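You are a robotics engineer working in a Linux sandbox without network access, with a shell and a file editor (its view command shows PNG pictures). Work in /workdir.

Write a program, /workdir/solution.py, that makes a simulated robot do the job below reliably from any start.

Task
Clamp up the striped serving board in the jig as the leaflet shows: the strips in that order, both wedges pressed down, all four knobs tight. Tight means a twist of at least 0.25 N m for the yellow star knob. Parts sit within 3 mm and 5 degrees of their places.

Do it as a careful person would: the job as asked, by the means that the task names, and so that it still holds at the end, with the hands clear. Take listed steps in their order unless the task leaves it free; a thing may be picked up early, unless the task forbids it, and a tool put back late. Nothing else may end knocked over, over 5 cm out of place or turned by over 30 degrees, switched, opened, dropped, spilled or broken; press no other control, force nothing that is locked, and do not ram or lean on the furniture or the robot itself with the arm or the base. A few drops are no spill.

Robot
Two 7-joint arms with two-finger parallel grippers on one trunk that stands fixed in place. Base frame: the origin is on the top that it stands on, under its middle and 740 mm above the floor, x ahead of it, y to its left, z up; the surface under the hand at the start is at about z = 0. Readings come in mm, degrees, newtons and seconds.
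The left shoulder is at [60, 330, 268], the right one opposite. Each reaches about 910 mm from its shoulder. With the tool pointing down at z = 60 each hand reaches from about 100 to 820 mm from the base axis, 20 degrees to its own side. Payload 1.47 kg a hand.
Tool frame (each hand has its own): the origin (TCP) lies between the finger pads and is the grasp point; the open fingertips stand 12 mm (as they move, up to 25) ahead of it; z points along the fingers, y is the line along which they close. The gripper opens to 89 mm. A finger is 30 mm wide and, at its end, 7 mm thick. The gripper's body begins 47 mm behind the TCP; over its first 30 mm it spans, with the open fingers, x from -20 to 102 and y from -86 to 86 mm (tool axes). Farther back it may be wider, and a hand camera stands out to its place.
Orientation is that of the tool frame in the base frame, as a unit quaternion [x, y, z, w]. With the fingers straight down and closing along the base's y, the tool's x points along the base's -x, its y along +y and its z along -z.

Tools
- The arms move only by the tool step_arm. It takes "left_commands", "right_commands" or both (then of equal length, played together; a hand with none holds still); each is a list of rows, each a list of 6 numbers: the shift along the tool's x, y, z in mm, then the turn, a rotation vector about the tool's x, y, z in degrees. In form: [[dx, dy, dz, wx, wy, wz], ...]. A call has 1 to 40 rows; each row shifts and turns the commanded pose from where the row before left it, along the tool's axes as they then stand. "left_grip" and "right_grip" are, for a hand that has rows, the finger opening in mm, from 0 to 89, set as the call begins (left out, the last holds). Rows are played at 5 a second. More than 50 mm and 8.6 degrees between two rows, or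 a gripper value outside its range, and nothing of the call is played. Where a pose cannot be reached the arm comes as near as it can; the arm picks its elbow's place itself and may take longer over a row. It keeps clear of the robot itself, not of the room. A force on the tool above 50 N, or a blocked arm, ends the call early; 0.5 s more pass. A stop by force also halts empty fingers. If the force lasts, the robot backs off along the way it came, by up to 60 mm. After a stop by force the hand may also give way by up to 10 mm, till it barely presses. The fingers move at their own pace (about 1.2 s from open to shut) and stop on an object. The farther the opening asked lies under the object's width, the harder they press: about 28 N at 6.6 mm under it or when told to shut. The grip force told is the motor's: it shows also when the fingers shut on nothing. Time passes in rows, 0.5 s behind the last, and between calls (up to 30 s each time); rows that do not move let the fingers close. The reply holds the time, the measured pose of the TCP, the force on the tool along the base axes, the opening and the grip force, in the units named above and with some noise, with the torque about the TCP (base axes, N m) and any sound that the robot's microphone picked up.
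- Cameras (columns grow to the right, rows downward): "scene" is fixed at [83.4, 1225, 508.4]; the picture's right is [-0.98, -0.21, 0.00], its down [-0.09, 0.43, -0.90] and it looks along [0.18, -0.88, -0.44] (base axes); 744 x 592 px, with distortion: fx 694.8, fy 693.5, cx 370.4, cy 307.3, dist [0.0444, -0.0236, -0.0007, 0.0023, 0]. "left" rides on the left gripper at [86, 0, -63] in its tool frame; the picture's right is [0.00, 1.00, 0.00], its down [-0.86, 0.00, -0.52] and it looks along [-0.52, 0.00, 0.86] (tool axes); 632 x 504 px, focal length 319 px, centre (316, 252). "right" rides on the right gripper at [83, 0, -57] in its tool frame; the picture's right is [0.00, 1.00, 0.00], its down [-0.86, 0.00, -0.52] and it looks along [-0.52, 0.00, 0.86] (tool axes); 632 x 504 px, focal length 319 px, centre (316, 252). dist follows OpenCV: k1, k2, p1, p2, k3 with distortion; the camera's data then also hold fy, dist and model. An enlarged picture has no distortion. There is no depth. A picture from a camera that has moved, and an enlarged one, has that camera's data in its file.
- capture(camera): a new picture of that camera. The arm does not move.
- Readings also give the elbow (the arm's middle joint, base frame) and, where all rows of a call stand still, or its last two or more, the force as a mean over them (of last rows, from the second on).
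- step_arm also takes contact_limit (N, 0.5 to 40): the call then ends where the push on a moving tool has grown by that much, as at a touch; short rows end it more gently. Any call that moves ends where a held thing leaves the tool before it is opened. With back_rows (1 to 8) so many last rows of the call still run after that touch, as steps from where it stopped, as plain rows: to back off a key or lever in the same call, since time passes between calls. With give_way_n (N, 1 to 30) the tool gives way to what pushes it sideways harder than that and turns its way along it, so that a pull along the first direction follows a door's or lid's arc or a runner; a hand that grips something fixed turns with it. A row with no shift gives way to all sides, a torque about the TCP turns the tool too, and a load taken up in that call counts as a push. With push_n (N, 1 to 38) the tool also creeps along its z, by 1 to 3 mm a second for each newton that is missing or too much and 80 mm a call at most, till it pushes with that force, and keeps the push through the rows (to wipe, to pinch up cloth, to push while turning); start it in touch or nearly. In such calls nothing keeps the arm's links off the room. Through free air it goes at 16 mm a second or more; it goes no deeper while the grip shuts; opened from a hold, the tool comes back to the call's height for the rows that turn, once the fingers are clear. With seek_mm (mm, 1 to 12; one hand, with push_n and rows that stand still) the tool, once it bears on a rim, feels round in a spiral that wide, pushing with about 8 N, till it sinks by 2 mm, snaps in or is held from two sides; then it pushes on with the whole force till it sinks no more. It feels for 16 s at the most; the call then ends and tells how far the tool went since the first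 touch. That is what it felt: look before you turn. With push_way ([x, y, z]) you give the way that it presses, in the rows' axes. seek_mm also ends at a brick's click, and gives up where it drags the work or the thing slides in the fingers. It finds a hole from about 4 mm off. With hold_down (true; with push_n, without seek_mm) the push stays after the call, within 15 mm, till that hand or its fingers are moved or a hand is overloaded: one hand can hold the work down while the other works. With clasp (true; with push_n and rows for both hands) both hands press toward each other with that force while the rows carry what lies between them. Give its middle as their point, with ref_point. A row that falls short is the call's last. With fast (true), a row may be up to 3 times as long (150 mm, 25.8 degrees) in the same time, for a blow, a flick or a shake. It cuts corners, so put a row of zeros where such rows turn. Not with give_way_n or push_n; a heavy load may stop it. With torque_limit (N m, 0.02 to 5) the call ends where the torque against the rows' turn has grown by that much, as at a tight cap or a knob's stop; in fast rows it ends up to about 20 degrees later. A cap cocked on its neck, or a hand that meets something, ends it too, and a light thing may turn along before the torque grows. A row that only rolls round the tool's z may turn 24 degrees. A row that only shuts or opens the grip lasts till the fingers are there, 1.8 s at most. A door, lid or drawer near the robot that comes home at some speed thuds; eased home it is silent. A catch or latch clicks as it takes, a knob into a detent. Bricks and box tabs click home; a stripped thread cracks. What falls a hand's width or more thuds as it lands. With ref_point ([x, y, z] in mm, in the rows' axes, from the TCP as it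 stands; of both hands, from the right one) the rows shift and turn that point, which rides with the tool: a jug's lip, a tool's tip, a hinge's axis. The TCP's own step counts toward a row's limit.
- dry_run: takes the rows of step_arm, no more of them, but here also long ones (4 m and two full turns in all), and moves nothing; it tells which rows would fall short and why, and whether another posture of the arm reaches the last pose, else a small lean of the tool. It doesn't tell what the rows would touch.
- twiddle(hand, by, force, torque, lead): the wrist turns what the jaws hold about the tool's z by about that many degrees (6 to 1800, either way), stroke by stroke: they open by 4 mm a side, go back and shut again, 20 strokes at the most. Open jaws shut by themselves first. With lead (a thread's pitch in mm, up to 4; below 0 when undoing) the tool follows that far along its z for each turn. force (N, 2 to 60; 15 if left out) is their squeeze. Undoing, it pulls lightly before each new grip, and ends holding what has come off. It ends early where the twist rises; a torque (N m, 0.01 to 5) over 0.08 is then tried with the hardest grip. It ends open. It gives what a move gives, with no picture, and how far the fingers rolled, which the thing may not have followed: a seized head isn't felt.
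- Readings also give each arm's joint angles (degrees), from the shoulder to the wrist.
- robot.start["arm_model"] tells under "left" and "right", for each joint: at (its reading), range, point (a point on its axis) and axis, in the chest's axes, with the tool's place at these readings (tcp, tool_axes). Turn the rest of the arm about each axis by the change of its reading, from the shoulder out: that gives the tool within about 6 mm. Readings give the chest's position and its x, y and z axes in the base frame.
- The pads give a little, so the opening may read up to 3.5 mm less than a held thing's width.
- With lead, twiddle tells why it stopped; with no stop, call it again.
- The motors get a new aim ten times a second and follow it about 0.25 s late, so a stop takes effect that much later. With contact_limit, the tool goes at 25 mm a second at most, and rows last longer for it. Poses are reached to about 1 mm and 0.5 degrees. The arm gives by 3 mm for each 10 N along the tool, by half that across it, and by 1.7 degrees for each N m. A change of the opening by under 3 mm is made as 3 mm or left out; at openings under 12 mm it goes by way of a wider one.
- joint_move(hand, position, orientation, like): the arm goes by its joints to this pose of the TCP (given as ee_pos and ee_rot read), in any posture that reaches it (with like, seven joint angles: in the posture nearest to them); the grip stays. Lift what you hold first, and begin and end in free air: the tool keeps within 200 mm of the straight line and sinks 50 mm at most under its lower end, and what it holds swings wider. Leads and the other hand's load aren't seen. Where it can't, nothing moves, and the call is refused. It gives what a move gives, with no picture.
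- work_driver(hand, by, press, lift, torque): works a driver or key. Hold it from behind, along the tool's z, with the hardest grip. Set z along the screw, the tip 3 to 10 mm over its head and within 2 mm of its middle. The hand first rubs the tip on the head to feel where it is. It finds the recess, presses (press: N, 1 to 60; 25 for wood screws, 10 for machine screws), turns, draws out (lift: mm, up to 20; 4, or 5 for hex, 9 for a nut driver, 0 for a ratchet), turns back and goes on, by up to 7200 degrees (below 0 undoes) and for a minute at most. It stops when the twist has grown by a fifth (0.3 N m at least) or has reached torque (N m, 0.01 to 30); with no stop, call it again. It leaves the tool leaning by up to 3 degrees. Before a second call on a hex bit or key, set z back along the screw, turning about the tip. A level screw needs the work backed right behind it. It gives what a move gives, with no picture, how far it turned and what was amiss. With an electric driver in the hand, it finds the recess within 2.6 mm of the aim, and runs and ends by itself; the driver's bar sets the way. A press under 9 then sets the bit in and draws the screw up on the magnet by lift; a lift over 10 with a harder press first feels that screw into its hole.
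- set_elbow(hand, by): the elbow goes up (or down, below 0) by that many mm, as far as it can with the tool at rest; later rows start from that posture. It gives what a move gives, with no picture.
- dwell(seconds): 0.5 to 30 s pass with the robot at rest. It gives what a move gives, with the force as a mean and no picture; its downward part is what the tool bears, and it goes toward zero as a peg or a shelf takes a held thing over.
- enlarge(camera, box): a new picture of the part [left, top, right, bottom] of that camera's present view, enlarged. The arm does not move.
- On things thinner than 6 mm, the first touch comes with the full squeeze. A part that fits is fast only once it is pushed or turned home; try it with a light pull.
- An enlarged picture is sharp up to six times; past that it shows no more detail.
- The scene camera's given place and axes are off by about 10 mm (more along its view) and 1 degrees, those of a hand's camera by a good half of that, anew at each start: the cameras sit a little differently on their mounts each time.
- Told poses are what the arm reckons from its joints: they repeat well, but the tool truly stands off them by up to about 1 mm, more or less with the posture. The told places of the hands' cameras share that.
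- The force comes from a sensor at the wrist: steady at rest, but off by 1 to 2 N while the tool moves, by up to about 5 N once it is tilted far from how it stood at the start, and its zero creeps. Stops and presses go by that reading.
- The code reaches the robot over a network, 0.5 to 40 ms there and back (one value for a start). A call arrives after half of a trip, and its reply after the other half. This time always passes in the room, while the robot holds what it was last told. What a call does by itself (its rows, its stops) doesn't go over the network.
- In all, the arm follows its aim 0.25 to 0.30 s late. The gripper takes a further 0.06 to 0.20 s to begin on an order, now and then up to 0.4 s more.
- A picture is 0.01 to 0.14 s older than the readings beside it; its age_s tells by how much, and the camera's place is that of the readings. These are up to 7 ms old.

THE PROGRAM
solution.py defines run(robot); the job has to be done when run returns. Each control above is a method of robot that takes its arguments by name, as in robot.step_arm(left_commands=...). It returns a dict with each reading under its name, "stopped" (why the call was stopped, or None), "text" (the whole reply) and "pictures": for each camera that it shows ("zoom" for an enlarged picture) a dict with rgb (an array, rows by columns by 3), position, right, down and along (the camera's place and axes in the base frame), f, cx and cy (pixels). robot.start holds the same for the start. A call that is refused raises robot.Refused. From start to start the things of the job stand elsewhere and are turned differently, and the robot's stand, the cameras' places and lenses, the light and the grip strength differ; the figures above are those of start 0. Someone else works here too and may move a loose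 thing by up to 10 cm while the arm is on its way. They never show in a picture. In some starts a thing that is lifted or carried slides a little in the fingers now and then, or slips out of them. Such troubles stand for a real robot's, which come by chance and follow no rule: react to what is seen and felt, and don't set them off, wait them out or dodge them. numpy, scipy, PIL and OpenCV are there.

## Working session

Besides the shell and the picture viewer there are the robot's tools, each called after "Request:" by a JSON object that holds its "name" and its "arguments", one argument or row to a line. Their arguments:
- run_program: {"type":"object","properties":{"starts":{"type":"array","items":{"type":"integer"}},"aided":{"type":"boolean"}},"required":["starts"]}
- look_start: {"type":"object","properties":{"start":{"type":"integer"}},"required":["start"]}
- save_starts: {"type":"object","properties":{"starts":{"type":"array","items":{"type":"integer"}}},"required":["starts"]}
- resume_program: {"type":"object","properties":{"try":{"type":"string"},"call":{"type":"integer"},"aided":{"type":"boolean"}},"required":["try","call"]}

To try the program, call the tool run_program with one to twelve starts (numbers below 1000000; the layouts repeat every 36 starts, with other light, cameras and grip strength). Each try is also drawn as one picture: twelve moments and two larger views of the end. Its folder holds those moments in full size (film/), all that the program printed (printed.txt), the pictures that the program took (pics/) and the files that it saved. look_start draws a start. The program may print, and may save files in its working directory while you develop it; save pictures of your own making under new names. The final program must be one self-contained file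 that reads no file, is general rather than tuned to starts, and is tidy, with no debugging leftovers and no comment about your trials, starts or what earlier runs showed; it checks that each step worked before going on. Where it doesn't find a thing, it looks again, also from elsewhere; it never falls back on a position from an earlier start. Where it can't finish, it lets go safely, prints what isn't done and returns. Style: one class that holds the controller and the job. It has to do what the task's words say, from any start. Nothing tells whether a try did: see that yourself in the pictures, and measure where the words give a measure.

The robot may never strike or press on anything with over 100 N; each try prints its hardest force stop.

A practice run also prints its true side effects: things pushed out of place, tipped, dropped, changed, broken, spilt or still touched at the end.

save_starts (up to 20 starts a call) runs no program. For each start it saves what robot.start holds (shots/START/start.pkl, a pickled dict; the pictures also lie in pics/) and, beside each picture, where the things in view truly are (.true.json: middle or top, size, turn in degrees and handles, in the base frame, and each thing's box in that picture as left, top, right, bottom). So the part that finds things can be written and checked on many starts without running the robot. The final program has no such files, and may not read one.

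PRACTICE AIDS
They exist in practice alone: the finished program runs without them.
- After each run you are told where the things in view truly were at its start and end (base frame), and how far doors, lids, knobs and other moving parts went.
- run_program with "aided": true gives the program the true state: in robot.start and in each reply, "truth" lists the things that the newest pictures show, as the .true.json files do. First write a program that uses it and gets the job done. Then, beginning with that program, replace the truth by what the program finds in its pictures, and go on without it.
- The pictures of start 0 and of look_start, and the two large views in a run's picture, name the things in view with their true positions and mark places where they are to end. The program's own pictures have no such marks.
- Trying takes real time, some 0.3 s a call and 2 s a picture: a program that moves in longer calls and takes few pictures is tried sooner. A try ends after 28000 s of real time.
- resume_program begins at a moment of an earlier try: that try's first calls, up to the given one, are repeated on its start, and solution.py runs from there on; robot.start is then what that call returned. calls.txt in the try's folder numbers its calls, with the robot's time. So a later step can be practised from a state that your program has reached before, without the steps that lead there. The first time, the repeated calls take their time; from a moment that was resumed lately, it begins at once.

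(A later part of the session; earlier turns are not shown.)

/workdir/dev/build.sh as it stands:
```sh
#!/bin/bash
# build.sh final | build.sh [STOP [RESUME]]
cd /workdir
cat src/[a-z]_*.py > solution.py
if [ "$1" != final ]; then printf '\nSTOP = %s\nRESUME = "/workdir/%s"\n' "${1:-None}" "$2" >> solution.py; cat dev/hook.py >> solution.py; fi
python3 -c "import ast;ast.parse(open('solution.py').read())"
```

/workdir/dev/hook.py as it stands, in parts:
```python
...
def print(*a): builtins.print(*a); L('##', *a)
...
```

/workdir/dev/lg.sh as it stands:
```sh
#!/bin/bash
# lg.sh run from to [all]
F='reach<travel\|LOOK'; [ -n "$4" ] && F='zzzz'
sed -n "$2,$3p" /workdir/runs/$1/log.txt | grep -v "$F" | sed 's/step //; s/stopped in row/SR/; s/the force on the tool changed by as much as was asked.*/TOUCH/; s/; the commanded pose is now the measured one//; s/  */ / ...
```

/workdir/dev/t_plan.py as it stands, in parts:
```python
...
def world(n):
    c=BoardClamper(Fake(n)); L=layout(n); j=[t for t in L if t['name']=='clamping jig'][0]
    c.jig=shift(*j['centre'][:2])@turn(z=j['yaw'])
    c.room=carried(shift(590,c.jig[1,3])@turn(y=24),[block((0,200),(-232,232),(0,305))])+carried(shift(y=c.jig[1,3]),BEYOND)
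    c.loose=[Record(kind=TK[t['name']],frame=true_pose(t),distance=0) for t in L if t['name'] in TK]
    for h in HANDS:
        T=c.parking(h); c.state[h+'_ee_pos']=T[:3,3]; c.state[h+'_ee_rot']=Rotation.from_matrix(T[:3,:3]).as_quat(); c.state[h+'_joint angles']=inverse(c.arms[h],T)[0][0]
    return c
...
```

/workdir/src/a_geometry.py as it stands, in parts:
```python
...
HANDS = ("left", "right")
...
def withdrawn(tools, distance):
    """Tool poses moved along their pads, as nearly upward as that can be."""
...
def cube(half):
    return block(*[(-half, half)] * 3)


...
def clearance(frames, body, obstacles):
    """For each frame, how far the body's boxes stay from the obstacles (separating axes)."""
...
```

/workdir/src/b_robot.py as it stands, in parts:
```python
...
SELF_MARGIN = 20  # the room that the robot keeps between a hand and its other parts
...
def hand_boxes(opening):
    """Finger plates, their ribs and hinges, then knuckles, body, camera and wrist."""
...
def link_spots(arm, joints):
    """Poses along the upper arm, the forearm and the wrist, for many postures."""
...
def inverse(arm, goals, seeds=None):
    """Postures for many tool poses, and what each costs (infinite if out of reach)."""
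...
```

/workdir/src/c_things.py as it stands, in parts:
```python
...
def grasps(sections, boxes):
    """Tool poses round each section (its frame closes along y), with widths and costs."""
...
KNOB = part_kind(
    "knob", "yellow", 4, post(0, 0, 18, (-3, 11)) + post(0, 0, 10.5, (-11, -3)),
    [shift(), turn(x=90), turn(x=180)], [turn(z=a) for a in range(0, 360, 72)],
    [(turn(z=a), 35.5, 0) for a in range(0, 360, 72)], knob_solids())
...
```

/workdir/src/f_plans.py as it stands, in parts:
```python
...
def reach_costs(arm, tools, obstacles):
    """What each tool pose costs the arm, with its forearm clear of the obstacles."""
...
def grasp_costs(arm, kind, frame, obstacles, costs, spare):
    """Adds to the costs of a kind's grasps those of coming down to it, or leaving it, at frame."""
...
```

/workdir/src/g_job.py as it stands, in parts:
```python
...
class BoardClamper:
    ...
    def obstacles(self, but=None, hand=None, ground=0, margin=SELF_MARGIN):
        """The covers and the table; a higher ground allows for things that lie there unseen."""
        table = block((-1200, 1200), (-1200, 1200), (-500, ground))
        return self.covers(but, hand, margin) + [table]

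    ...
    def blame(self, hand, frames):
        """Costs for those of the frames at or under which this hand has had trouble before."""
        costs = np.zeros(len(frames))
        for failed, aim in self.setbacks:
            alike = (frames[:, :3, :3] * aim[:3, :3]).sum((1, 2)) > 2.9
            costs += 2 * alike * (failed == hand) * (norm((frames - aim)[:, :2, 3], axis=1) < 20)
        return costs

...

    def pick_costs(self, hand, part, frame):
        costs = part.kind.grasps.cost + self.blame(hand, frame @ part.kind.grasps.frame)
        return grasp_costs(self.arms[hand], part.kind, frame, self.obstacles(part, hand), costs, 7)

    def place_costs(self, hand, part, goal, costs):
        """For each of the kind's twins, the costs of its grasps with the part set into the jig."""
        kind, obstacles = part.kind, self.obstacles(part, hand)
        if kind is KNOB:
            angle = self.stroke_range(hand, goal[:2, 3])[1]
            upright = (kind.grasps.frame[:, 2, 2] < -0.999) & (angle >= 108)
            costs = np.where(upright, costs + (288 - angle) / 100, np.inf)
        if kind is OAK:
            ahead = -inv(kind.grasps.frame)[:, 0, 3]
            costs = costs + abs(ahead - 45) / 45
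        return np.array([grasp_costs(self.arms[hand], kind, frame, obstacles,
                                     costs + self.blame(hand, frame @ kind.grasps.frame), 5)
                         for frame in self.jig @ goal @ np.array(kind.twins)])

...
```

```bash
cd /workdir; export OMP_NUM_THREADS=1; cat /tmp/p0.txt /tmp/p1.txt | sort -n | grep -v '^[0-9] \|^1[01] \|^1[89] \|^2[0-9] \|^3[012] '; cat > dev/t_pick.py <<'E'
exec(open('/workdir/dev/t_plan.py').read().split("if __name__")[0])
for n,xy in ((3,(160,310)),(6,(53,-248))):
    c=world(n); p=[p for p in c.loose if p.kind is KNOB and abs(p.frame[:2,3]-xy).max()<1][0]; c.loose=[p]
    T=p.frame@KNOB.grasps.frame; tilt=np.degrees(np.arccos(np.clip(-T[:,2,2],-1,1)))
    for h in HANDS:
        c.hand=h; ob=c.obstacles(p,h)
        sh=clearance(T,hand_boxes(42.5),ob); hi=clearance(withdrawn(T,55),hand_boxes(42.5),ob)
        ik=inverse(c.arms[h],T)[1]; ik2=inverse(c.arms[h],withdrawn(T,70))[1]; rc=reach_costs(c.arms[h],T,ob)
        print(n,h,'pick',np.isfinite(c.pick_costs(h,p,p.frame)).sum())
        for lim in (56,76):
            ok=tilt<lim
            print('  ',lim,ok.sum(),'room',(ok&(sh>1.5)).sum(),(ok&(sh>1.5)&(hi>4)).sum(),'ik',(ok&np.isfinite(ik)).sum(),(ok&np.isfinite(ik+ik2)).sum(),'rc',(ok&np.isfinite(rc)).sum(),'both',(ok&(sh>1.5)&np.isfinite(ik)).sum())
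        k=np.flatnonzero((tilt<76)&np.isfinite(ik)); k=k[np.argsort(-sh[k])][:5]
        for i in k: print('     tilt %.0f room %.1f %.1f ik %.1f %.1f rc %.1f z'%(tilt[i],sh[i],hi[i],ik[i],ik2[i],rc[i]),T[i,:3,2],'x',T[i,:3,0])
E
python3 dev/t_pick.py
```

```text
12 l1 l1 l1 l1 l1 l1/15 l1 l0 l5/52 lRELAY7/8 l1 r1 r1 rRELAY5/15 rRELAY5/15 - 16s
13 l1 l1 l1 l2/15 l1/15 r1 r1/15 r0 l6/52 r6/52 r1 r1 r0 r0 r0 - 12s
14 l1 l1 l1 l1 l1 l1 l1/15 r1 l5/52 rRELAY8/7 r1 r1 r-0 r0 rRELAY5/30 - 13s
15 l1/15 l1/15 l1 l1 l1 r1 r1 r0 r4/37 lRELAY7/8 r1 r1 l1 l2 rRELAY5/15 - 14s
16 l1 l1 l1 l1 l1 r2 l1 l0 r1 r7/52 r1 r1 r0 r0 rRELAY4/15 - 13s
17 l1 l1 l1 l1 l1 l1 l1 l0 l4/37 lRELAY7/7 r1 r1 r0 r1 rRELAY5/30 - 14s
33 l1 l1/15 l1 l1 l1 l1/15 r2 r0 r5/37 lRELAY7/8 - - l0 l0 l4 lRELAY4/15 16s
34 l1 l1 l1 l1 l1 l1 l1 l0 l4/37 rRELAY8/8 l1 l1 lRELAY5/15 lRELAY5/30 rRELAY5/30 - 19s
35 l1 l1 l1 l1 l1 l1 l1 r1 r4/37 lRELAY7/7 r1 r1 r0 r0 r2 - 14s
3 left pick 0
   56 280 room 7 5 ik 42 42 rc 26 both 3
   76 440 room 7 5 ik 142 106 rc 89 both 3
     tilt 30 room 9.3 12.6 ik 0.8 0.6 rc inf z [-0.46 -0.19 -0.87] x [ 0.8   0.32 -0.5 ]
     tilt 30 room 5.8 10.8 ik 0.9 0.6 rc inf z [-0.46 -0.19 -0.87] x [ 0.8   0.32 -0.5 ]
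     tilt 30 room 2.4 8.9 ik 0.9 0.6 rc inf z [-0.46 -0.19 -0.87] x [ 0.8   0.32 -0.5 ]
     tilt 30 room -1.1 7.1 ik 0.9 0.7 rc inf z [-0.46 -0.19 -0.87] x [ 0.8   0.32 -0.5 ]
     tilt 45 room -2.1 -2.1 ik 1.5 0.9 rc 2.0 z [-0.05  0.71 -0.71] x [-0.05  0.71  0.71]
3 right pick 0
   56 280 room 4 0 ik 210 200 rc 54 both 2
   76 440 room 4 0 ik 290 280 rc 88 both 2
     tilt 45 room 1.7 -31.5 ik 0.2 0.2 rc 0.8 z [-0.45  0.54 -0.71] x [-0.45  0.54  0.71]
     tilt 45 room 1.7 -31.5 ik 0.2 0.2 rc 0.7 z [-0.45  0.54 -0.71] x [-0.45  0.54  0.71]
     tilt 60 room 0.3 -11.4 ik 1.3 1.1 rc 1.3 z [-0.06  0.86 -0.5 ] x [-0.03  0.5   0.87]
     tilt 45 room -0.5 -31.5 ik 0.2 0.2 rc 0.9 z [-0.45  0.54 -0.71] x [-0.45  0.54  0.71]
     tilt 45 room -2.1 -38.7 ik 0.0 0.3 rc 0.0 z [-0.05  0.71 -0.71] x [-0.05  0.71  0.71]
6 left pick 0
   56 280 room 2 0 ik 244 240 rc 66 both 2
   76 440 room 2 0 ik 340 336 rc 106 both 2
     tilt 30 room 3.9 3.9 ik 0.6 1.1 rc 0.6 z [ 0.   -0.5  -0.87] x [-0.    0.87 -0.5 ]
     tilt 30 room 1.9 1.9 ik 0.6 1.1 rc 0.6 z [ 0.   -0.5  -0.87] x [-0.    0.87 -0.5 ]
     tilt 30 room 0.2 0.2 ik 0.6 1.1 rc 0.6 z [ 0.   -0.5  -0.87] x [-0.    0.87 -0.5 ]
     tilt 30 room -1.8 -1.8 ik 0.6 1.1 rc 0.6 z [ 0.   -0.5  -0.87] x [-0.    0.87 -0.5 ]
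     tilt 60 room -4.3 -4.3 ik 0.8 0.5 rc 0.8 z [-0.51 -0.7  -0.5 ] x [-0.29 -0.4   0.87]
6 right pick 0
   56 280 room 2 0 ik 21 21 rc 20 both 1
   76 440 room 2 0 ik 125 89 rc 81 both 1
     tilt 30 room 3.9 3.9 ik 1.0 0.7 rc inf z [ 0.   -0.5  -0.87] x [-0.    0.87 -0.5 ]
     tilt 45 room -8.6 -7.7 ik 0.3 0.3 rc 0.3 z [-0.42 -0.57 -0.71] x [ 0.42  0.57 -0.71]
     tilt 45 room -8.6 -7.3 ik 0.3 0.2 rc 0.3 z [ 0.42 -0.57 -0.71] x [-0.42  0.57 -0.71]
     tilt 45 room -8.6 7.6 ik 0.2 0.2 rc 0.2 z [ 0.   -0.71 -0.71] x [ 0.    0.71 -0.71]
     tilt 45 room -11.4 -10.0 ik 0.4 0.3 rc 0.4 z [-0.42 -0.57 -0.71] x [ 0.42  0.57 -0.71]
```

```bash
cd /workdir; export OMP_NUM_THREADS=1; cat > dev/t_pick.py <<'E'
exec(open('/workdir/dev/t_plan.py').read().split("if __name__")[0])
for n,xy,h in ((3,(160,310),'left'),(3,(160,310),'right'),(6,(53,-248),'left'),(6,(53,-248),'right')):
    c=world(n); p=[p for p in c.loose if p.kind is KNOB and abs(p.frame[:2,3]-xy).max()<1][0]; c.loose=[p]
    T=p.frame@KNOB.grasps.frame; tilt=np.degrees(np.arccos(np.clip(-T[:,2,2],-1,1)))
    c.hand=h; ob=c.obstacles(p,h)
    sh=clearance(T,hand_boxes(42.5),ob); q,ik=inverse(c.arms[h],T)
    k=np.flatnonzero((tilt<76)&np.isfinite(ik)); k=k[np.argsort(-sh[k])]; seen=[]
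    print(n,h)
    for i in k:
        key=tuple(T[i,:3,:3].round(1).ravel())
        if key in seen: continue
        seen.append(key)
        if len(seen)>4: break
        B=hand_boxes(42.5)
        def worst(F):
            M=np.array([[clearance(F,[b],[o])[0] for o in ob] for b in B]); a,b=np.unravel_index(M.argmin(),M.shape); return '%.1f body%d obs%s'%(M.min(),a,np.int32(np.r_[ob[b][0][:3,3],ob[b][1]]))
        S=link_spots(c.arms[h],q[i])[0,4:]
        M=np.array([[clearance(s,[cube(42)],[o])[0] for o in ob] for s in S]); a,b=np.unravel_index(M.argmin(),M.shape)
        print('  tilt %.0f z'%tilt[i],T[i,:3,2],'q',np.int32(q[i]),'| low',worst(T[i]),'| high',worst(withdrawn(T[i:i+1],55)),'| link %.0f #%d'%(M.min(),a),np.int32(S[a,:3,3]),np.int32(np.r_[ob[b][0][:3,3],ob[b][1]]))
E
python3 dev/t_pick.py
```

```text
3 left
  tilt 30 z [-0.46 -0.19 -0.87] q [ -5 -21   0 174   9  55   8] | low 9.3 body0 obs[   0    0 -250 1200 1200  250] | high 12.6 body0 obs[ 59 330 165  68  28 153] | link -2 #2 [168 342 356] [ 59 330 165  68  28 153]
  tilt 45 z [-0.05  0.71 -0.71] q [ 54  -6   4 169 -21  60 170] | low -2.1 body2 obs[ 59 330 165  68  28 153] | high -2.1 body2 obs[ 59 330 165  68  28 153] | link 16 #2 [134 203 336] [ 59 330 165  68  28 153]
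  tilt 30 z [-0.32  0.38 -0.87] q [ 31 -22   0 175 -10  55  -9] | low -5.8 body9 obs[279 149  39 150  15  11] | high 4.6 body1 obs[ 59 330 165  68  28 153] | link -4 #2 [149 274 356] [ 59 330 165  68  28 153]
  tilt 45 z [-0.66 -0.26 -0.71] q [ -9   0   0 161   9  63   4] | low -8.6 body9 obs[   0    0 -250 1200 1200  250] | high 16.1 body0 obs[ 59 330 165  68  28 153] | link 46 #4 [278 357 138] [279 149  39 150  15  11]
3 right
  tilt 45 z [-0.45  0.54 -0.71] q [  64   40    8  102   72   33 -121] | low 1.7 body7 obs[279 245  64   4   4  14] | high -31.5 body9 obs[118 357 308  75  31 120] | link 15 #4 [240 214 135] [279 245  64   4   4  14]
  tilt 60 z [-0.06  0.86 -0.5 ] q [  90   36  -13  116  152   36 -157] | low 0.3 body2 obs[ 59 330 165  68  28 153] | high -11.4 body9 obs[118 357 308  75  31 120] | link 50 #0 [ 87 -60 408] [743 150  98 100 232 152]
  tilt 45 z [-0.05  0.71 -0.71] q [ 59  41  15 122 -19 -25  -5] | low -2.1 body2 obs[ 59 330 165  68  28 153] | high -38.7 body9 obs[118 357 308  75  31 120] | link 36 #4 [168 182 138] [ 59 330 308  75  31 120]
  tilt 45 z [-0.69  0.17 -0.71] q [  61   56    6   71   41   68 -122] | low -3.9 body8 obs[279 149  39 150  15  11] | high -37.0 body9 obs[118 357 308  75  31 120] | link 17 #4 [283 279 138] [279 245  64   4   4  14]
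6 left
  tilt 30 z [ 0.   -0.5  -0.87] q [  91   27   -6  130  -31   -8 -150] | low 3.9 body0 obs[  60 -329  165   68   28  153] | high 3.9 body0 obs[  60 -329  165   68   28  153] | link 47 #3 [ 89 -51 217] [-139    0  527   22   22  450]
  tilt 60 z [-0.51 -0.7  -0.5 ] q [  77   30    0  125  116   46 -155] | low -4.3 body0 obs[  60 -329  165   68   28  153] | high -4.3 body0 obs[  60 -329  165   68   28  153] | link 50 #0 [114  88 421] [ 743 -150   98  100  232  152]
  tilt 45 z [-0.   -0.71 -0.71] q [ 91  33   0 138   1 -37   0] | low -5.8 body9 obs[  60 -329  165   68   28  153] | high -12.8 body9 obs[  60 -329  308   75   31  120] | link -8 #3 [ 53   1 153] [-139    0  527   22   22  450]
  tilt 45 z [-0.42 -0.57 -0.71] q [ 81  27   3 121 101  27  43] | low -8.6 body9 obs[   0    0 -250 1200 1200  250] | high -7.7 body1 obs[  60 -329  165   68   28  153] | link 50 #0 [ 89  88 438] [ 743 -150   98  100  232  152]
6 right
  tilt 30 z [ 0.   -0.5  -0.87] q [ 92 -24   0 176   1  57   1] | low 3.9 body0 obs[  60 -329  165   68   28  153] | high 3.9 body0 obs[  60 -329  165   68   28  153] | link -4 #2 [  56 -232  355] [  60 -329  165   68   28  153]
  tilt 45 z [-0.42 -0.57 -0.71] q [ 67  -3   0 166  10  62   4] | low -8.6 body9 obs[   0    0 -250 1200 1200  250] | high -7.7 body1 obs[  60 -329  165   68   28  153] | link 42 #2 [ 124 -177  336] [  60 -329  165   68   28  153]
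  tilt 45 z [ 0.42 -0.57 -0.71] q [115  -2   0 165  -7  62  -3] | low -8.6 body9 obs[   0    0 -250 1200 1200  250] | high -7.3 body0 obs[  60 -329  165   68   28  153] | link 44 #2 [ -14 -175  336] [  60 -329  165   68   28  153]
  tilt 45 z [ 0.   -0.71 -0.71] q [ 91  -1   0 163   1  63   0] | low -8.6 body9 obs[   0    0 -250 1200 1200  250] | high 7.6 body0 obs[  60 -329  165   68   28  153] | link 42 #3 [  53 -105  260] [-139    0  527   22   22  450]
```

```bash
cd /workdir; export OMP_NUM_THREADS=1; python3 - <<'E'
s=open('src/g_job.py').read()
old=s[s.index("    def pick_costs("):s.index("    def place_costs(")]
new='''    def pick_costs(self, hand, part, frame):
        """The costs of a part's grasps; close by the robot, those that it may just allow count too."""
        own = part.kind.grasps.cost + self.blame(hand, frame @ part.kind.grasps.frame)
        for margin, toll in ((SELF_MARGIN, 0), (SELF_MARGIN - 8, 10), (SELF_MARGIN - 16, 14)):
            costs = grasp_costs(self.arms[hand], part.kind, frame,
                                self.obstacles(part, hand, margin=margin), own + toll, 7)
            if np.isfinite(costs).any() or frame[0, 3] > 260:
                break
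        return costs

'''
s=s.replace(old,new)
open('src/g_job.py','w').write(s)
E
python3 dev/t_plan.py 3 6; dev/build.sh
```

```text
3 l1 l1 l1 l1 l2 l1/15 l1 l0 l5/37 lRELAY7/7 l1 r1 r1 rRELAY4 lRELAY16/30 - 22s
6 l1 l1 l1 l1 r1 r1 r1 r0 r5/37 lRELAY7/7 r1 r1 r0 r0 lRELAY16/30 - 18s
```

Request:
{"name": "run_program", "arguments": {
  "starts": [0,3,6,16,21,24,25,34],
  "aided": true
}}

```text
start 0: the program ran to its end; ended at 1739 s after 902 calls; force stops 0; side effects: none; picture: runs/023_start0/film.png
truly, at the start (base frame, mm): clamping jig middle [387.0, 200.0, 40.0], turned -90.0 degrees; cherry strip middle [368.0, 503.0, 13.0], turned 4.0 degrees; narrow maple strip middle [416.0, 10.0, 13.0], turned -1.0 degrees; walnut strip middle [483.0, 406.0, 13.0], turned 0.0 degrees; wide maple strip middle [432.0, 579.0, 13.0], turned -9.0 degrees; walnut strip middle [274.0, 700.0, 13.0], turned -20.0 degrees; narrow maple strip middle [357.0, 449.0, 13.0], turned 0.0 degrees; cherry strip middle [412.0, -58.0, 13.0], turned -2.0 degrees; pressure bar middle [389.0, -115.0, 22.0], turned 5.0 degrees; wedge middle [163.0, 21.0, 7.0], turned 20.0 degrees; oak clamping bar middle [347.0, -175.0, 9.0], turned 89.0 degrees; wedge middle [104.0, -1.0, 7.0], turned -24.0 degrees; oak clamping bar middle [449.0, -289.0, 9.0], turned -112.0 degrees; yellow star knob middle [140.0, 117.0, 11.0], turned 166.0 degrees; yellow star knob middle [212.0, 339.0, 11.0], turned -106.0 degrees; yellow star knob middle [215.0, -39.0, 11.0], turned 39.0 degrees
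truly, at the end (base frame, mm): clamping jig middle [387.0, 200.0, 40.0], turned -90.0 degrees; cherry strip middle [352.0, 201.0, 40.0], turned 90.0 degrees; narrow maple strip middle [449.0, 199.0, 40.0], turned -90.0 degrees; walnut strip middle [387.0, 200.0, 40.0], turned 90.0 degrees; wide maple strip middle [410.0, 201.0, 40.0], turned 90.0 degrees; walnut strip middle [433.0, 200.0, 40.0], turned -90.0 degrees; narrow maple strip middle [371.0, 201.0, 40.0], turned 90.0 degrees; cherry strip middle [468.0, 200.0, 40.0], turned -90.0 degrees; pressure bar middle [330.0, 199.0, 50.0], turned -90.0 degrees; wedge middle [309.0, 250.0, 59.0], turned -90.0 degrees; oak clamping bar middle [387.0, 297.0, 62.0], turned 90.0 degrees; wedge middle [309.0, 150.0, 59.0], turned -90.0 degrees; oak clamping bar middle [387.0, 104.0, 62.0], turned 90.0 degrees; yellow star knob middle [495.0, 296.0, 82.0], turned 87.0 degrees; yellow star knob middle [495.0, 102.0, 82.0], turned -74.0 degrees; yellow star knob middle [279.0, 103.0, 82.0], turned -44.0 degrees
Laying strip 7: the cherry strip isn't in its place.
Looking from elsewhere: there is no way there.

start 3: the program ran to its end; ended at 999 s after 545 calls; force stops 0; side effects: none; picture: runs/023_start3/film.png
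truly, at the start (base frame, mm): clamping jig middle [387.0, 150.0, 40.0], turned -90.0 degrees; cherry strip middle [345.0, 452.0, 13.0], turned 3.0 degrees; narrow maple strip middle [398.0, -32.0, 13.0], turned 5.0 degrees; walnut strip middle [342.0, 350.0, 13.0], turned 2.0 degrees; wide maple strip middle [446.0, 524.0, 13.0], turned 8.0 degrees; walnut strip middle [371.0, 600.0, 13.0], turned 177.0 degrees; narrow maple strip middle [273.0, 389.0, 13.0], turned 178.0 degrees; cherry strip middle [400.0, -91.0, 13.0], turned 5.0 degrees; pressure bar middle [356.0, -159.0, 22.0], turned -6.0 degrees; wedge middle [184.0, 214.0, 7.0], turned -54.0 degrees; oak clamping bar middle [432.0, -217.0, 9.0], turned -87.0 degrees; wedge middle [115.0, -160.0, 7.0], turned -139.0 degrees; oak clamping bar middle [316.0, -318.0, 9.0], turned -79.0 degrees; yellow star knob middle [160.0, 310.0, 11.0], turned 22.0 degrees; yellow star knob middle [56.0, 154.0, 11.0], turned 51.0 degrees; yellow star knob middle [157.0, 119.0, 11.0], turned -130.0 degrees
truly, at the end (base frame, mm): clamping jig middle [387.0, 151.0, 40.0], turned -90.0 degrees; cherry strip middle [352.0, 150.0, 41.0], turned -90.0 degrees; narrow maple strip middle [449.0, 151.0, 41.0], turned 90.0 degrees; walnut strip middle [387.0, 152.0, 41.0], turned 90.0 degrees; wide maple strip middle [410.0, 150.0, 41.0], turned 90.0 degrees; walnut strip middle [433.0, 150.0, 41.0], turned 90.0 degrees; narrow maple strip middle [371.0, 150.0, 41.0], turned 90.0 degrees; cherry strip middle [468.0, 152.0, 41.0], turned 90.0 degrees; pressure bar middle [330.0, 152.0, 53.0], turned 90.0 degrees; wedge middle [309.0, 201.0, 58.0], turned -90.0 degrees; oak clamping bar middle [388.0, 247.0, 65.0], turned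 90.0 degrees; wedge middle [308.0, 101.0, 58.0], turned -90.0 degrees; oak clamping bar middle [386.0, 55.0, 62.0], turned -90.0 degrees; yellow star knob middle [160.0, 310.0, 11.0], turned 22.0 degrees; yellow star knob middle [56.0, 154.0, 11.0], turned 51.0 degrees; yellow star knob middle [192.0, 178.0, 11.0], turned 109.0 degrees
solution.py:576: RuntimeWarning: Mean of empty slice.
  return points[shown], normals[shown], shown.mean()
  ret = ret.dtype.type(ret / rcount)
Starting a knob: something lies in the way.
Starting a knob: something lies in the way.
Starting a knob: something lies in the way.
Starting a knob: there is no way there.
Starting a knob: there is no way there.
Starting a knob: there is no way there.
Starting a knob: there is no way there.
Not done: starting a knob; running a knob down; running a knob down; starting a knob; running a knob down; starting a knob; running a knob down; running a knob down; pressing a wedge again; pressing a wedge again; tightening a knob; tightening a knob; tightening a knob; tightening a knob
Standing back: there is no way there.
Looking from elsewhere: there is no way there.
Looking from elsewhere: there is no way there.
Looking from elsewhere: there is no way there.
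Looking from elsewhere: there is no way there.
Standing back: there is nowhere to look from.
Looking from elsewhere: there is no way there.
Looking from elsewhere: there is no way there.
Looking from elsewhere: there is no way there.
Looking from elsewhere: there is no way there.
Standing back: there is nowhere to look from.
Looking from elsewhere: there is no way there.
Looking from elsewhere: there is no way there.
Looking from elsewhere: there is no way there.
Looking from elsewhere: there is no way there.
Standing back: there is nowhere to look from.
Looking from elsewhere: there is no way there.
Looking from elsewhere: there is no way there.
Looking from elsewhere: there is no way there.
Looking from elsewhere: there is no way there.
Standing back: there is nowhere to look from.
Looking from elsewhere: there is no way there.
Looking from elsewhere: there is no way there.
Looking from elsewhere: there is no way there.
Looking from elsewhere: there is no way there.
Standing back: there is nowhere to look from.
Looking from elsewhere: there is no way there.
Looking from elsewhere: there is no way there.
Looking from elsewhere: there is no way there.
Looking from elsewhere: there is no way there.
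Standing back: there is nowhere to look from.

start 6: the program ran to its end; ended at 1597 s after 829 calls; force stops 0; side effects: none; picture: runs/023_start6/film.png
truly, at the start (base frame, mm): clamping jig middle [387.0, -150.0, 40.0], turned -90.0 degrees; cherry strip middle [446.0, 321.0, 13.0], turned -162.0 degrees; narrow maple strip middle [399.0, -353.0, 13.0], turned 8.0 degrees; walnut strip middle [398.0, 51.0, 13.0], turned 5.0 degrees; wide maple strip middle [429.0, 188.0, 13.0], turned 0.0 degrees; walnut strip middle [123.0, 134.0, 13.0], turned 97.0 degrees; narrow maple strip middle [384.0, 127.0, 13.0], turned -4.0 degrees; cherry strip middle [327.0, -405.0, 13.0], turned 0.0 degrees; pressure bar middle [523.0, -452.0, 22.0], turned -177.0 degrees; wedge middle [139.0, -204.0, 7.0], turned 56.0 degrees; oak clamping bar middle [366.0, -686.0, 9.0], turned -91.0 degrees; wedge middle [215.0, -162.0, 7.0], turned 0.0 degrees; oak clamping bar middle [291.0, -568.0, 9.0], turned -102.0 degrees; yellow star knob middle [176.0, -62.0, 11.0], turned 139.0 degrees; yellow star knob middle [213.0, 73.0, 11.0], turned -93.0 degrees; yellow star knob middle [53.0, -248.0, 11.0], turned -162.0 degrees
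truly, at the end (base frame, mm): clamping jig middle [388.0, -149.0, 40.0], turned -90.0 degrees; cherry strip middle [353.0, -150.0, 41.0], turned 90.0 degrees; narrow maple strip middle [372.0, -149.0, 41.0], turned -90.0 degrees; walnut strip middle [388.0, -149.0, 41.0], turned 90.0 degrees; wide maple strip middle [411.0, -149.0, 40.0], turned -90.0 degrees; walnut strip middle [434.0, -150.0, 40.0], turned -90.0 degrees; narrow maple strip middle [450.0, -149.0, 40.0], turned -90.0 degrees; cherry strip middle [469.0, -149.0, 40.0], turned -90.0 degrees; pressure bar middle [331.0, -148.0, 50.0], turned 90.0 degrees; wedge middle [310.0, -99.0, 58.0], turned -90.0 degrees; oak clamping bar middle [388.0, -51.0, 62.0], turned 90.0 degrees; wedge middle [310.0, -199.0, 58.0], turned -90.0 degrees; oak clamping bar middle [389.0, -246.0, 62.0], turned -91.0 degrees; yellow star knob middle [496.0, -53.0, 82.0], turned -50.0 degrees; yellow star knob middle [280.0, -246.0, 82.0], turned 123.0 degrees; yellow star knob middle [280.0, -52.0, 82.0], turned 12.0 degrees
Laying strip 4: the wide maple strip isn't where it was seen.
Looking from elsewhere: there is no way there.
Starting a knob: the arm fell short.
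Starting a knob: there is no way there.
Starting a knob: there is no way there.

start 16: the program ran to its end; ended at 1631 s after 821 calls; force stops 0; side effects: none; picture: runs/023_start16/film.png
truly, at the start (base frame, mm): clamping jig middle [387.0, 50.0, 40.0], turned -90.0 degrees; cherry strip middle [371.0, 322.0, 13.0], turned 6.0 degrees; narrow maple strip middle [485.0, -156.0, 13.0], turned 0.0 degrees; walnut strip middle [372.0, 258.0, 13.0], turned 0.0 degrees; wide maple strip middle [434.0, 434.0, 13.0], turned 0.0 degrees; walnut strip middle [524.0, 541.0, 13.0], turned 169.0 degrees; narrow maple strip middle [214.0, 228.0, 13.0], turned 86.0 degrees; cherry strip middle [346.0, -206.0, 13.0], turned 1.0 degrees; pressure bar middle [328.0, -265.0, 22.0], turned -174.0 degrees; wedge middle [598.0, -225.0, 30.0], turned 96.0 degrees; oak clamping bar middle [395.0, -331.0, 9.0], turned -89.0 degrees; wedge middle [169.0, -180.0, 7.0], turned 20.0 degrees; oak clamping bar middle [408.0, -428.0, 9.0], turned -95.0 degrees; yellow star knob middle [60.0, 204.0, 11.0], turned 34.0 degrees; yellow star knob middle [153.0, 80.0, 11.0], turned 123.0 degrees; yellow star knob middle [207.0, 20.0, 11.0], turned -174.0 degrees
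truly, at the end (base frame, mm): clamping jig middle [387.0, 50.0, 40.0], turned -90.0 degrees; cherry strip middle [353.0, 50.0, 41.0], turned 90.0 degrees; narrow maple strip middle [449.0, 52.0, 40.0], turned -90.0 degrees; walnut strip middle [433.0, 51.0, 40.0], turned -90.0 degrees; wide maple strip middle [410.0, 51.0, 40.0], turned 90.0 degrees; walnut strip middle [387.0, 52.0, 41.0], turned -90.0 degrees; narrow maple strip middle [371.0, 52.0, 41.0], turned -90.0 degrees; cherry strip middle [468.0, 52.0, 40.0], turned -90.0 degrees; pressure bar middle [331.0, 49.0, 50.0], turned 90.0 degrees; wedge middle [309.0, 100.0, 59.0], turned -90.0 degrees; oak clamping bar middle [389.0, -45.0, 62.0], turned -90.0 degrees; wedge middle [310.0, -1.0, 59.0], turned -90.0 degrees; oak clamping bar middle [387.0, 148.0, 62.0], turned -90.0 degrees; yellow star knob middle [496.0, -46.0, 82.0], turned -59.0 degrees; yellow star knob middle [279.0, 147.0, 82.0], turned -96.0 degrees; yellow star knob middle [495.0, 148.0, 82.0], turned 36.0 degrees

start 21: the program ran to its end; ended at 1070 s after 625 calls; force stops 1, the hardest at 50 N; side effects: none; picture: runs/023_start21/film.png
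truly, at the start (base frame, mm): clamping jig middle [387.0, 250.0, 40.0], turned -90.0 degrees; cherry strip middle [392.0, 513.0, 13.0], turned 4.0 degrees; narrow maple strip middle [370.0, 40.0, 13.0], turned 0.0 degrees; walnut strip middle [373.0, 445.0, 13.0], turned 6.0 degrees; wide maple strip middle [402.0, 605.0, 13.0], turned 2.0 degrees; walnut strip middle [460.0, 735.0, 13.0], turned -40.0 degrees; narrow maple strip middle [151.0, 506.0, 13.0], turned 105.0 degrees; cherry strip middle [377.0, -8.0, 13.0], turned 3.0 degrees; pressure bar middle [370.0, -60.0, 22.0], turned 0.0 degrees; wedge middle [410.0, 72.0, 7.0], turned -95.0 degrees; oak clamping bar middle [382.0, -101.0, 9.0], turned -90.0 degrees; wedge middle [144.0, 256.0, 7.0], turned 2.0 degrees; oak clamping bar middle [408.0, -276.0, 9.0], turned -134.0 degrees; yellow star knob middle [215.0, 244.0, 11.0], turned 116.0 degrees; yellow star knob middle [206.0, 15.0, 11.0], turned 111.0 degrees; wedge stand middle [210.0, 125.0, 15.0], turned -90.0 degrees
truly, at the end (base frame, mm): clamping jig middle [386.0, 251.0, 40.0], turned -90.0 degrees; cherry strip middle [467.0, 252.0, 41.0], turned 90.0 degrees; narrow maple strip middle [448.0, 251.0, 41.0], turned -90.0 degrees; walnut strip middle [386.0, 250.0, 41.0], turned -90.0 degrees; wide maple strip middle [409.0, 251.0, 41.0], turned 90.0 degrees; walnut strip middle [432.0, 250.0, 41.0], turned 90.0 degrees; narrow maple strip middle [370.0, 250.0, 41.0], turned -90.0 degrees; cherry strip middle [351.0, 252.0, 41.0], turned -90.0 degrees; pressure bar middle [329.0, 250.0, 50.0], turned 90.0 degrees; wedge middle [308.0, 202.0, 58.0], turned -90.0 degrees; oak clamping bar middle [384.0, 348.0, 62.0], turned -90.0 degrees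; wedge middle [308.0, 301.0, 58.0], turned -90.0 degrees; oak clamping bar middle [385.0, 154.0, 62.0], turned 91.0 degrees; yellow star knob middle [215.0, 244.0, 11.0], turned 116.0 degrees; yellow star knob middle [59.0, 241.0, 11.0], turned -47.0 degrees; yellow star knob middle [278.0, 348.0, 85.0], turned -87.0 degrees
o way there.
Starting a knob: there is nowhere to look from.
Looking from elsewhere: there is no way there.
Looking from elsewhere: there is no way there.
Looking from elsewhere: there is no way there.
Looking from elsewhere: there is no way there.
Starting a knob: there is nowhere to look from.
Looking from elsewhere: there is no way there.
Looking from elsewhere: there is no way there.
Looking from elsewhere: there is no way there.
Looking from elsewhere: there is no way there.
Starting a knob: there is nowhere to look from.
Looking from elsewhere: there is no way there.
Looking from elsewhere: there is no way there.
Looking from elsewhere: there is no way there.
Looking from elsewhere: there is no way there.
Starting a knob: there is nowhere to look from.
Not done: starting a knob; running a knob down; running a knob down; starting a knob; running a knob down; starting a knob; running a knob down; running a knob down; pressing a wedge again; pressing a wedge again; tightening a knob; tightening a knob; tightening a knob; tightening a knob
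Standing back: there is no way there.
Looking from elsewhere: there is no way there.
Looking from elsewhere: there is no way there.
Looking from elsewhere: there is no way there.
Looking from elsewhere: there is no way there.
Standing back: there is nowhere to look from.
Looking from elsewhere: there is no way there.
Looking from elsewhere: there is no way there.
Looking from elsewhere: there is no way there.
Looking from elsewhere: there is no way there.
Standing back: there is nowhere to look from.
Looking from elsewhere: there is no way there.
Looking from elsewhere: there is no way there.
Looking from elsewhere: there is no way there.
Looking from elsewhere: there is no way there.
Standing back: there is nowhere to look from.
Looking from elsewhere: there is no way there.
Looking from elsewhere: there is no way there.
Looking from elsewhere: there is no way there.
Looking from elsewhere: there is no way there.
Standing back: there is nowhere to look from.
Looking from elsewhere: there is no way there.
Looking from elsewhere: there is no way there.
Looking from elsewhere: there is no way there.
Looking from elsewhere: there is no way there.
Standing back: there is nowhere to look from.
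Looking from elsewhere: there is no way there.
Looking from elsewhere: there is no way there.
Looking from elsewhere: there is no way there.
Looking from elsewhere: there is no way there.
Standing back: there is nowhere to look from.

start 24: the program ran to its end; ended at 1284 s after 713 calls; force stops 0; side effects: none; picture: runs/023_start24/film.png
truly, at the start (base frame, mm): clamping jig middle [435.0, -59.0, 40.0], turned 78.0 degrees; cherry strip middle [421.0, 280.0, 13.0], turned -2.0 degrees; narrow maple strip middle [370.0, -260.0, 13.0], turned 0.0 degrees; walnut strip middle [375.0, 149.0, 13.0], turned -2.0 degrees; wide maple strip middle [348.0, 335.0, 13.0], turned -3.0 degrees; walnut strip middle [384.0, 451.0, 13.0], turned 145.0 degrees; narrow maple strip middle [434.0, 224.0, 13.0], turned -4.0 degrees; cherry strip middle [428.0, -312.0, 13.0], turned -5.0 degrees; pressure bar middle [370.0, -360.0, 22.0], turned 0.0 degrees; wedge middle [202.0, -342.0, 7.0], turned 169.0 degrees; oak clamping bar middle [275.0, -538.0, 9.0], turned -93.0 degrees; wedge middle [139.0, -238.0, 30.0], turned 123.0 degrees; oak clamping bar middle [424.0, -418.0, 9.0], turned 85.0 degrees; yellow star knob middle [194.0, -81.0, 11.0], turned -115.0 degrees; yellow star knob middle [86.0, 195.0, 11.0], turned -136.0 degrees; yellow star knob middle [124.0, -56.0, 11.0], turned 37.0 degrees
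truly, at the end (base frame, mm): clamping jig middle [435.0, -59.0, 40.0], turned 78.0 degrees; cherry strip middle [469.0, -67.0, 41.0], turned -102.0 degrees; narrow maple strip middle [450.0, -63.0, 41.0], turned -102.0 degrees; walnut strip middle [390.0, -48.0, 41.0], turned -102.0 degrees; wide maple strip middle [413.0, -53.0, 41.0], turned -102.0 degrees; walnut strip middle [435.0, -58.0, 41.0], turned -102.0 degrees; narrow maple strip middle [374.0, -45.0, 40.0], turned -102.0 degrees; cherry strip middle [355.0, -43.0, 40.0], turned -102.0 degrees; pressure bar middle [490.0, -71.0, 50.0], turned -102.0 degrees; wedge middle [522.0, -26.0, 59.0], turned 78.0 degrees; oak clamping bar middle [456.0, 35.0, 62.0], turned -102.0 degrees; wedge middle [501.0, -124.0, 59.0], turned 78.0 degrees; oak clamping bar middle [414.0, -153.0, 62.0], turned -102.0 degrees; yellow star knob middle [251.0, 60.0, 11.0], turned -25.0 degrees; yellow star knob middle [86.0, 195.0, 11.0], turned -136.0 degrees; yellow star knob middle [309.0, -131.0, 82.0], turned 159.0 degrees
Setting a wedge: the wedge doesn't go in.
Starting a knob: something lies in the way.
Starting a knob: something lies in the way.
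Starting a knob: something lies in the way.
Starting a knob: something lies in the way.
Starting a knob: something lies in the way.
Starting a knob: something lies in the way.
Starting a knob: something lies in the way.
Not done: starting a knob; running a knob down; starting a knob; running a knob down; running a knob down; pressing a wedge again; pressing a wedge again; tightening a knob; tightening a knob; tightening a knob; tightening a knob

start 25: the program ran to its end; ended at 1434 s after 758 calls; force stops 0; side effects: none; picture: runs/023_start25/film.png
truly, at the start (base frame, mm): clamping jig middle [450.0, 2.0, 40.0], turned 1.0 degrees; cherry strip middle [409.0, 364.0, 13.0], turned 0.0 degrees; narrow maple strip middle [407.0, -159.0, 13.0], turned 5.0 degrees; walnut strip middle [374.0, 263.0, 13.0], turned 1.0 degrees; wide maple strip middle [370.0, 415.0, 13.0], turned 0.0 degrees; walnut strip middle [348.0, 566.0, 13.0], turned -129.0 degrees; narrow maple strip middle [439.0, 217.0, 13.0], turned -6.0 degrees; cherry strip middle [370.0, -210.0, 13.0], turned 0.0 degrees; pressure bar middle [366.0, -268.0, 22.0], turned 1.0 degrees; wedge middle [111.0, -173.0, 7.0], turned 155.0 degrees; oak clamping bar middle [391.0, -320.0, 9.0], turned -86.0 degrees; wedge middle [232.0, 61.0, 7.0], turned 25.0 degrees; oak clamping bar middle [447.0, -438.0, 9.0], turned -65.0 degrees; yellow star knob middle [84.0, 0.0, 11.0], turned 120.0 degrees; yellow star knob middle [105.0, 121.0, 11.0], turned -59.0 degrees; yellow star knob middle [210.0, 181.0, 11.0], turned -127.0 degrees
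truly, at the end (base frame, mm): clamping jig middle [449.0, 2.0, 40.0], turned 0.0 degrees; cherry strip middle [450.0, -33.0, 41.0], turned -180.0 degrees; narrow maple strip middle [450.0, -14.0, 41.0], turned -180.0 degrees; walnut strip middle [448.0, 48.0, 40.0], turned 0.0 degrees; wide maple strip middle [448.0, 25.0, 40.0], turned -180.0 degrees; walnut strip middle [448.0, 2.0, 41.0], turned 0.0 degrees; narrow maple strip middle [449.0, 64.0, 40.0], turned -180.0 degrees; cherry strip middle [449.0, 83.0, 40.0], turned 0.0 degrees; pressure bar middle [450.0, -55.0, 50.0], turned 0.0 degrees; wedge middle [400.0, -76.0, 59.0], turned 0.0 degrees; oak clamping bar middle [545.0, 2.0, 62.0], turned 0.0 degrees; wedge middle [500.0, -76.0, 59.0], turned 0.0 degrees; oak clamping bar middle [352.0, 3.0, 62.0], turned 0.0 degrees; yellow star knob middle [546.0, -106.0, 82.0], turned -58.0 degrees; yellow star knob middle [352.0, 110.0, 82.0], turned 96.0 degrees; yellow star knob middle [352.0, -106.0, 82.0], turned -31.0 degrees

start 34: the program ran to its end; ended at 1246 s after 702 calls; force stops 1, the hardest at 50 N; side effects: none; picture: runs/023_start34/film.png
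truly, at the start (base frame, mm): clamping jig middle [437.0, 297.0, 40.0], turned 177.0 degrees; cherry strip middle [306.0, 558.0, 13.0], turned -2.0 degrees; narrow maple strip middle [370.0, 40.0, 13.0], turned 0.0 degrees; walnut strip middle [391.0, 460.0, 13.0], turned -1.0 degrees; wide maple strip middle [334.0, 613.0, 13.0], turned 4.0 degrees; walnut strip middle [489.0, 667.0, 13.0], turned 178.0 degrees; narrow maple strip middle [374.0, 498.0, 13.0], turned 1.0 degrees; cherry strip middle [385.0, 94.0, 13.0], turned -7.0 degrees; pressure bar middle [394.0, -5.0, 22.0], turned -6.0 degrees; wedge middle [128.0, 76.0, 7.0], turned -97.0 degrees; oak clamping bar middle [385.0, -106.0, 9.0], turned -88.0 degrees; wedge middle [53.0, 132.0, 7.0], turned 69.0 degrees; oak clamping bar middle [342.0, -223.0, 9.0], turned 111.0 degrees; yellow star knob middle [178.0, 422.0, 11.0], turned 149.0 degrees; yellow star knob middle [148.0, 500.0, 11.0], turned -90.0 degrees; yellow star knob middle [174.0, 263.0, 11.0], turned 150.0 degrees
truly, at the end (base frame, mm): 
s no way there.
Looking from elsewhere: there is no way there.
Looking from elsewhere: there is no way there.
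Starting a knob: there is nowhere to look from.
Looking from elsewhere: there is no way there.
Looking from elsewhere: there is no way there.
Looking from elsewhere: there is no way there.
Looking from elsewhere: there is no way there.
Starting a knob: there is nowhere to look from.
Looking from elsewhere: there is no way there.
Looking from elsewhere: there is no way there.
Looking from elsewhere: there is no way there.
Looking from elsewhere: there is no way there.
Starting a knob: there is nowhere to look from.
Looking from elsewhere: there is no way there.
Looking from elsewhere: there is no way there.
Looking from elsewhere: there is no way there.
Looking from elsewhere: there is no way there.
Starting a knob: there is nowhere to look from.
Not done: starting a knob; running a knob down; running a knob down; pressing a wedge again; pressing a wedge again; tightening a knob; tightening a knob; tightening a knob; tightening a knob
Standing back: there is no way there.
Looking from elsewhere: there is no way there.
Looking from elsewhere: there is no way there.
Looking from elsewhere: there is no way there.
Looking from elsewhere: there is no way there.
Standing back: there is nowhere to look from.
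Looking from elsewhere: there is no way there.
Looking from elsewhere: there is no way there.
Looking from elsewhere: there is no way there.
Looking from elsewhere: there is no way there.
Standing back: there is nowhere to look from.
Looking from elsewhere: there is no way there.
Looking from elsewhere: there is no way there.
Looking from elsewhere: there is no way there.
Looking from elsewhere: there is no way there.
Standing back: there is nowhere to look from.
Looking from elsewhere: there is no way there.
Looking from elsewhere: there is no way there.
Looking from elsewhere: there is no way there.
Looking from elsewhere: there is no way there.
Standing back: there is nowhere to look from.
Looking from elsewhere: there is no way there.
Looking from elsewhere: there is no way there.
Looking from elsewhere: there is no way there.
Looking from elsewhere: there is no way there.
Standing back: there is nowhere to look from.
Looking from elsewhere: there is no way there.
Looking from elsewhere: there is no way there.
Looking from elsewhere: there is no way there.
Looking from elsewhere: there is no way there.
Standing back: there is nowhere to look from.
```

```bash
cd /workdir; grep -n '##\|====' runs/023_start24/log.txt | tail -14 | cut -c1-120; n=$(grep -n 'something lies' runs/023_start24/log.txt | head -1 | cut -d: -f1); W=250 dev/lg.sh 023_start24 $((n-26)) $((n+16))
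```

```text
760:==== Running a knob down ((-96, -108), 1400) call 556
782:==== Starting a knob ((-96, 108),) call 577
814:==== Running a knob down ((-96, 108),) call 600
851:==== Running a knob down ((-96, -108),) call 636
873:==== Starting a knob ((96, -108),) call 655
907:## Starting a knob: something lies in the way.
913:## Starting a knob: something lies in the way.
919:## Starting a knob: something lies in the way.
925:## Starting a knob: something lies in the way.
931:## Starting a knob: something lies in the way.
937:## Starting a knob: something lies in the way.
943:## Starting a knob: something lies in the way.
944:## Not done: starting a knob; running a knob down; starting a knob; running a knob down; running a knob down; pressi
945:==== Standing back () call 705
 inspect wedg(183,-201,15) knob(86,196,11) knob(192,-82,21)
 plan ('knob',array([192.4,-81.7,21.1]),'left',23.1,array([220. ,-88.6,11. ]),array([ -0. ,0. ,-18.3,-0. ,0. ,-144. ]))
663 1192/1321 r join swing<travel<use<fetch 0 p [397.4,-198.6,179.9] F [0.4,0.4,0.5] T0.00 o 88.8 q [ 18 -15 4 141 -3 56 99] 
664 1193/1322 r join swing<travel<use<fetch 0 p [422.9,-493.2,288.1] F [0.1,-0.2,0.3] T0.01 o 88.8 q [-24 -14 1 121 -2 74 66] 
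665 1195/1323 r join swing<travel<use<fetch 0 p [199.5,-705.2,397.7] F [0.3,0.2,0.6] T0.01 o 88.8 q [-70 -13 1 102 0 91 33] 
666 1196/1324 r join swing<travel<use<fetch 0 p [-96.5,-664.2,500.6] F [0.3,0.2,0.3] T0.01 o 88.8 q [-111 -11 -2 83 0 108 0] 
667 1198/1324 l grip<take<fetch<start_knob 1 {'left_grip': 52.5} p [-95.6,665.2,500.7] F [-0.4,0.2,0.1] T0.00 o 52.4 q [-109 -11 -4 83 -1 108 1] 
668 1200/1326 l join swing<travel<take<fetch 0 p [217.5,719.5,417.3] F [-0.8,0.1,0.1] T-0.02 o 52.4 q [-62 -11 -4 98 -1 90 35] 
669 1202/1327 l join swing<travel<take<fetch 0 p [478.0,489.5,327.7] F [-0.7,0.5,0.0] T-0.01 o 52.4 q [-18 -9 -2 112 -1 73 69] 
670 1204/1328 l join swing<travel<take<fetch 0 p [464.0,133.4,237.3] F [-0.6,0.0,0.1] T0.01 o 52.4 q [ 26 -8 0 126 -1 56 104] 
671 1206/1329 l join swing<travel<take<fetch 0 p [186.1,-76.6,153.5] F [-0.2,0.1,0.1] T0.00 o 52.4 q [ 68 -7 4 141 0 38 138] 
 fit take knob 0.86 0.90 [-3.3 -1.7 -0.4 0.3 -0.1 -1.8]
674 1209/1331 l reach<take<fetch<start_knob 2 p [188.9,-74.1,78.5] F [-0.6,0.2,0.1] T0.01 o 52.4 q [ 67 2 5 145 -2 24 141] 
675 1210/1332 l feel<take<fetch<start_knob 4 {'contact': 6} p [190.3,-74.3,64.5] F [-0.6,0.0,0.1] T0.00 o 52.4 q [ 67 4 5 145 -3 21 142] 
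676 1213/1333 l feel<take<fetch<start_knob 14 {'contact': 6} p [193.1,-75.9,40.1] F [-0.3,0.1,0.2] T0.01 o 52.4 q [ 66 9 4 144 -4 18 142] 
 feel 0.8
677 1215/1334 l grip<take<fetch<start_knob 1 {'left_grip': 27.5} p [193.0,-75.9,40.1] F [-0.5,0.2,0.4] T0.01 o 36.4 q [ 66 9 4 144 -4 18 142] 
 take [ 0. 0. 19.1 -0.1 -0. 144. ]
678 1216/1336 l reach<rise<fetch<start_knob 3 p [192.5,-75.6,94.9] F [-0.4,0.0,-0.4] T0.00 o 36.4 q [ 66 0 6 143 -1 28 140] 
679 1222/1340 l join swing<travel<put_down<fetch 0 p [221.4,-88.9,84.8] F [-0.6,0.3,-0.1] T-0.01 o 36.4 q [ 69 9 0 132 0 39 -75] 
680 1224/1342 l feel<put_down<fetch<start_knob 8 {'contact': 5} p [219.8,-88.2,49.5] F [-0.4,0.2,0.0] T0.00 o 36.4 q [ 69 13 0 133 0 32 -75] 
681 1226/1344 l feel<put_down<fetch<start_knob 14 {'contact': 5} p [219.6,-87.9,42.1] F [-0.5,0.2,0.5] T0.01 o 36.4 q [ 68 14 0 133 0 31 -75] SR 7 (left hand): TOUCH
 feel 17.0
## Starting a knob: something lies in the way.
682 1227/1345 l recover 4 p [219.0,-88.5,149.9] F [-0.4,0.1,-0.2] T0.01 o 36.4 q [ 67 1 1 128 0 49 -75] 
683 1229/1349 l join swing<travel<put_down<put_aside 0 p [190.4,-28.4,84.9] F [-0.3,0.2,0.0] T0.00 o 36.4 q [ 67 -2 2 146 0 36 -86] 
684 1232/1351 l feel<put_down<put_aside<recover 8 {'contact': 5} p [190.4,-28.4,49.8] F [-0.5,0.2,-0.1] T0.00 o 36.4 q [ 67 3 2 147 0 29 -85] 
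685 1233/1352 l feel<put_down<put_aside<recover 14 {'contact': 5} p [190.5,-28.9,41.8] F [-0.5,0.3,0.5] T0.00 o 36.4 q [ 66 4 3 147 0 27 -85] SR 7 (left hand): TOUCH
 feel 16.7
## Starting a knob: something lies in the way.
686 1235/1354 l recover 4 p [191.1,-27.8,149.9] F [-0.5,0.3,-0.3] T-0.01 o 36.4 q [ 66 -10 3 142 1 48 -87] 
687 1238/1357 l join swing<travel<put_down<put_aside 0 p [220.8,-58.6,85.0] F [-0.6,0.3,-0.1] T0.00 o 36.4 q [ 64 4 3 138 0 37 -94] 
688 1240/1359 l feel<put_down<put_aside<recover 8 {'contact': 5} p [219.0,-58.5,50.8] F [-0.5,0.2,-0.1] T-0.01 o 36.4 q [ 68 9 0 139 0 32 -94] 
689 1242/1361 l feel<put_down<put_aside<recover 14 {'contact': 5} p [220.1,-58.5,41.6] F [-0.6,0.5,0.8] T0.00 o 36.4 q [ 68 10 0 139 0 30 -94] SR 7 (left hand): TOUCH
 feel 16.5
## Starting a knob: something lies in the way.
690 1243/1362 l recover 4 p [219.6,-58.8,150.1] F [-0.5,0.2,-0.5] T0.00 o 36.4 q [ 67 -3 0 134 0 48 -94] 
691 1246/1366 l join swing<travel<put_down<put_aside 0 p [249.8,1.8,85.2] F [-0.5,0.2,-0.1] T0.00 o 36.4 q [ 63 -2 -3 146 0 36 -114] 
692 1248/1368 l feel<put_down<put_aside<recover 9 {'contact': 5} p [250.2,1.9,50.2] F [-0.5,0.3,-0.3] T0.00 o 36.4 q [ 62 3 -2 147 0 29 -114] 
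693 1250/1369 l feel<put_down<put_aside<recover 14 {'contact': 5} p [250.3,1.3,41.9] F [-0.6,0.2,0.4] T0.00 o 36.4 q [ 62 4 -2 147 0 27 -114] SR 6 (left hand): TOUCH
```

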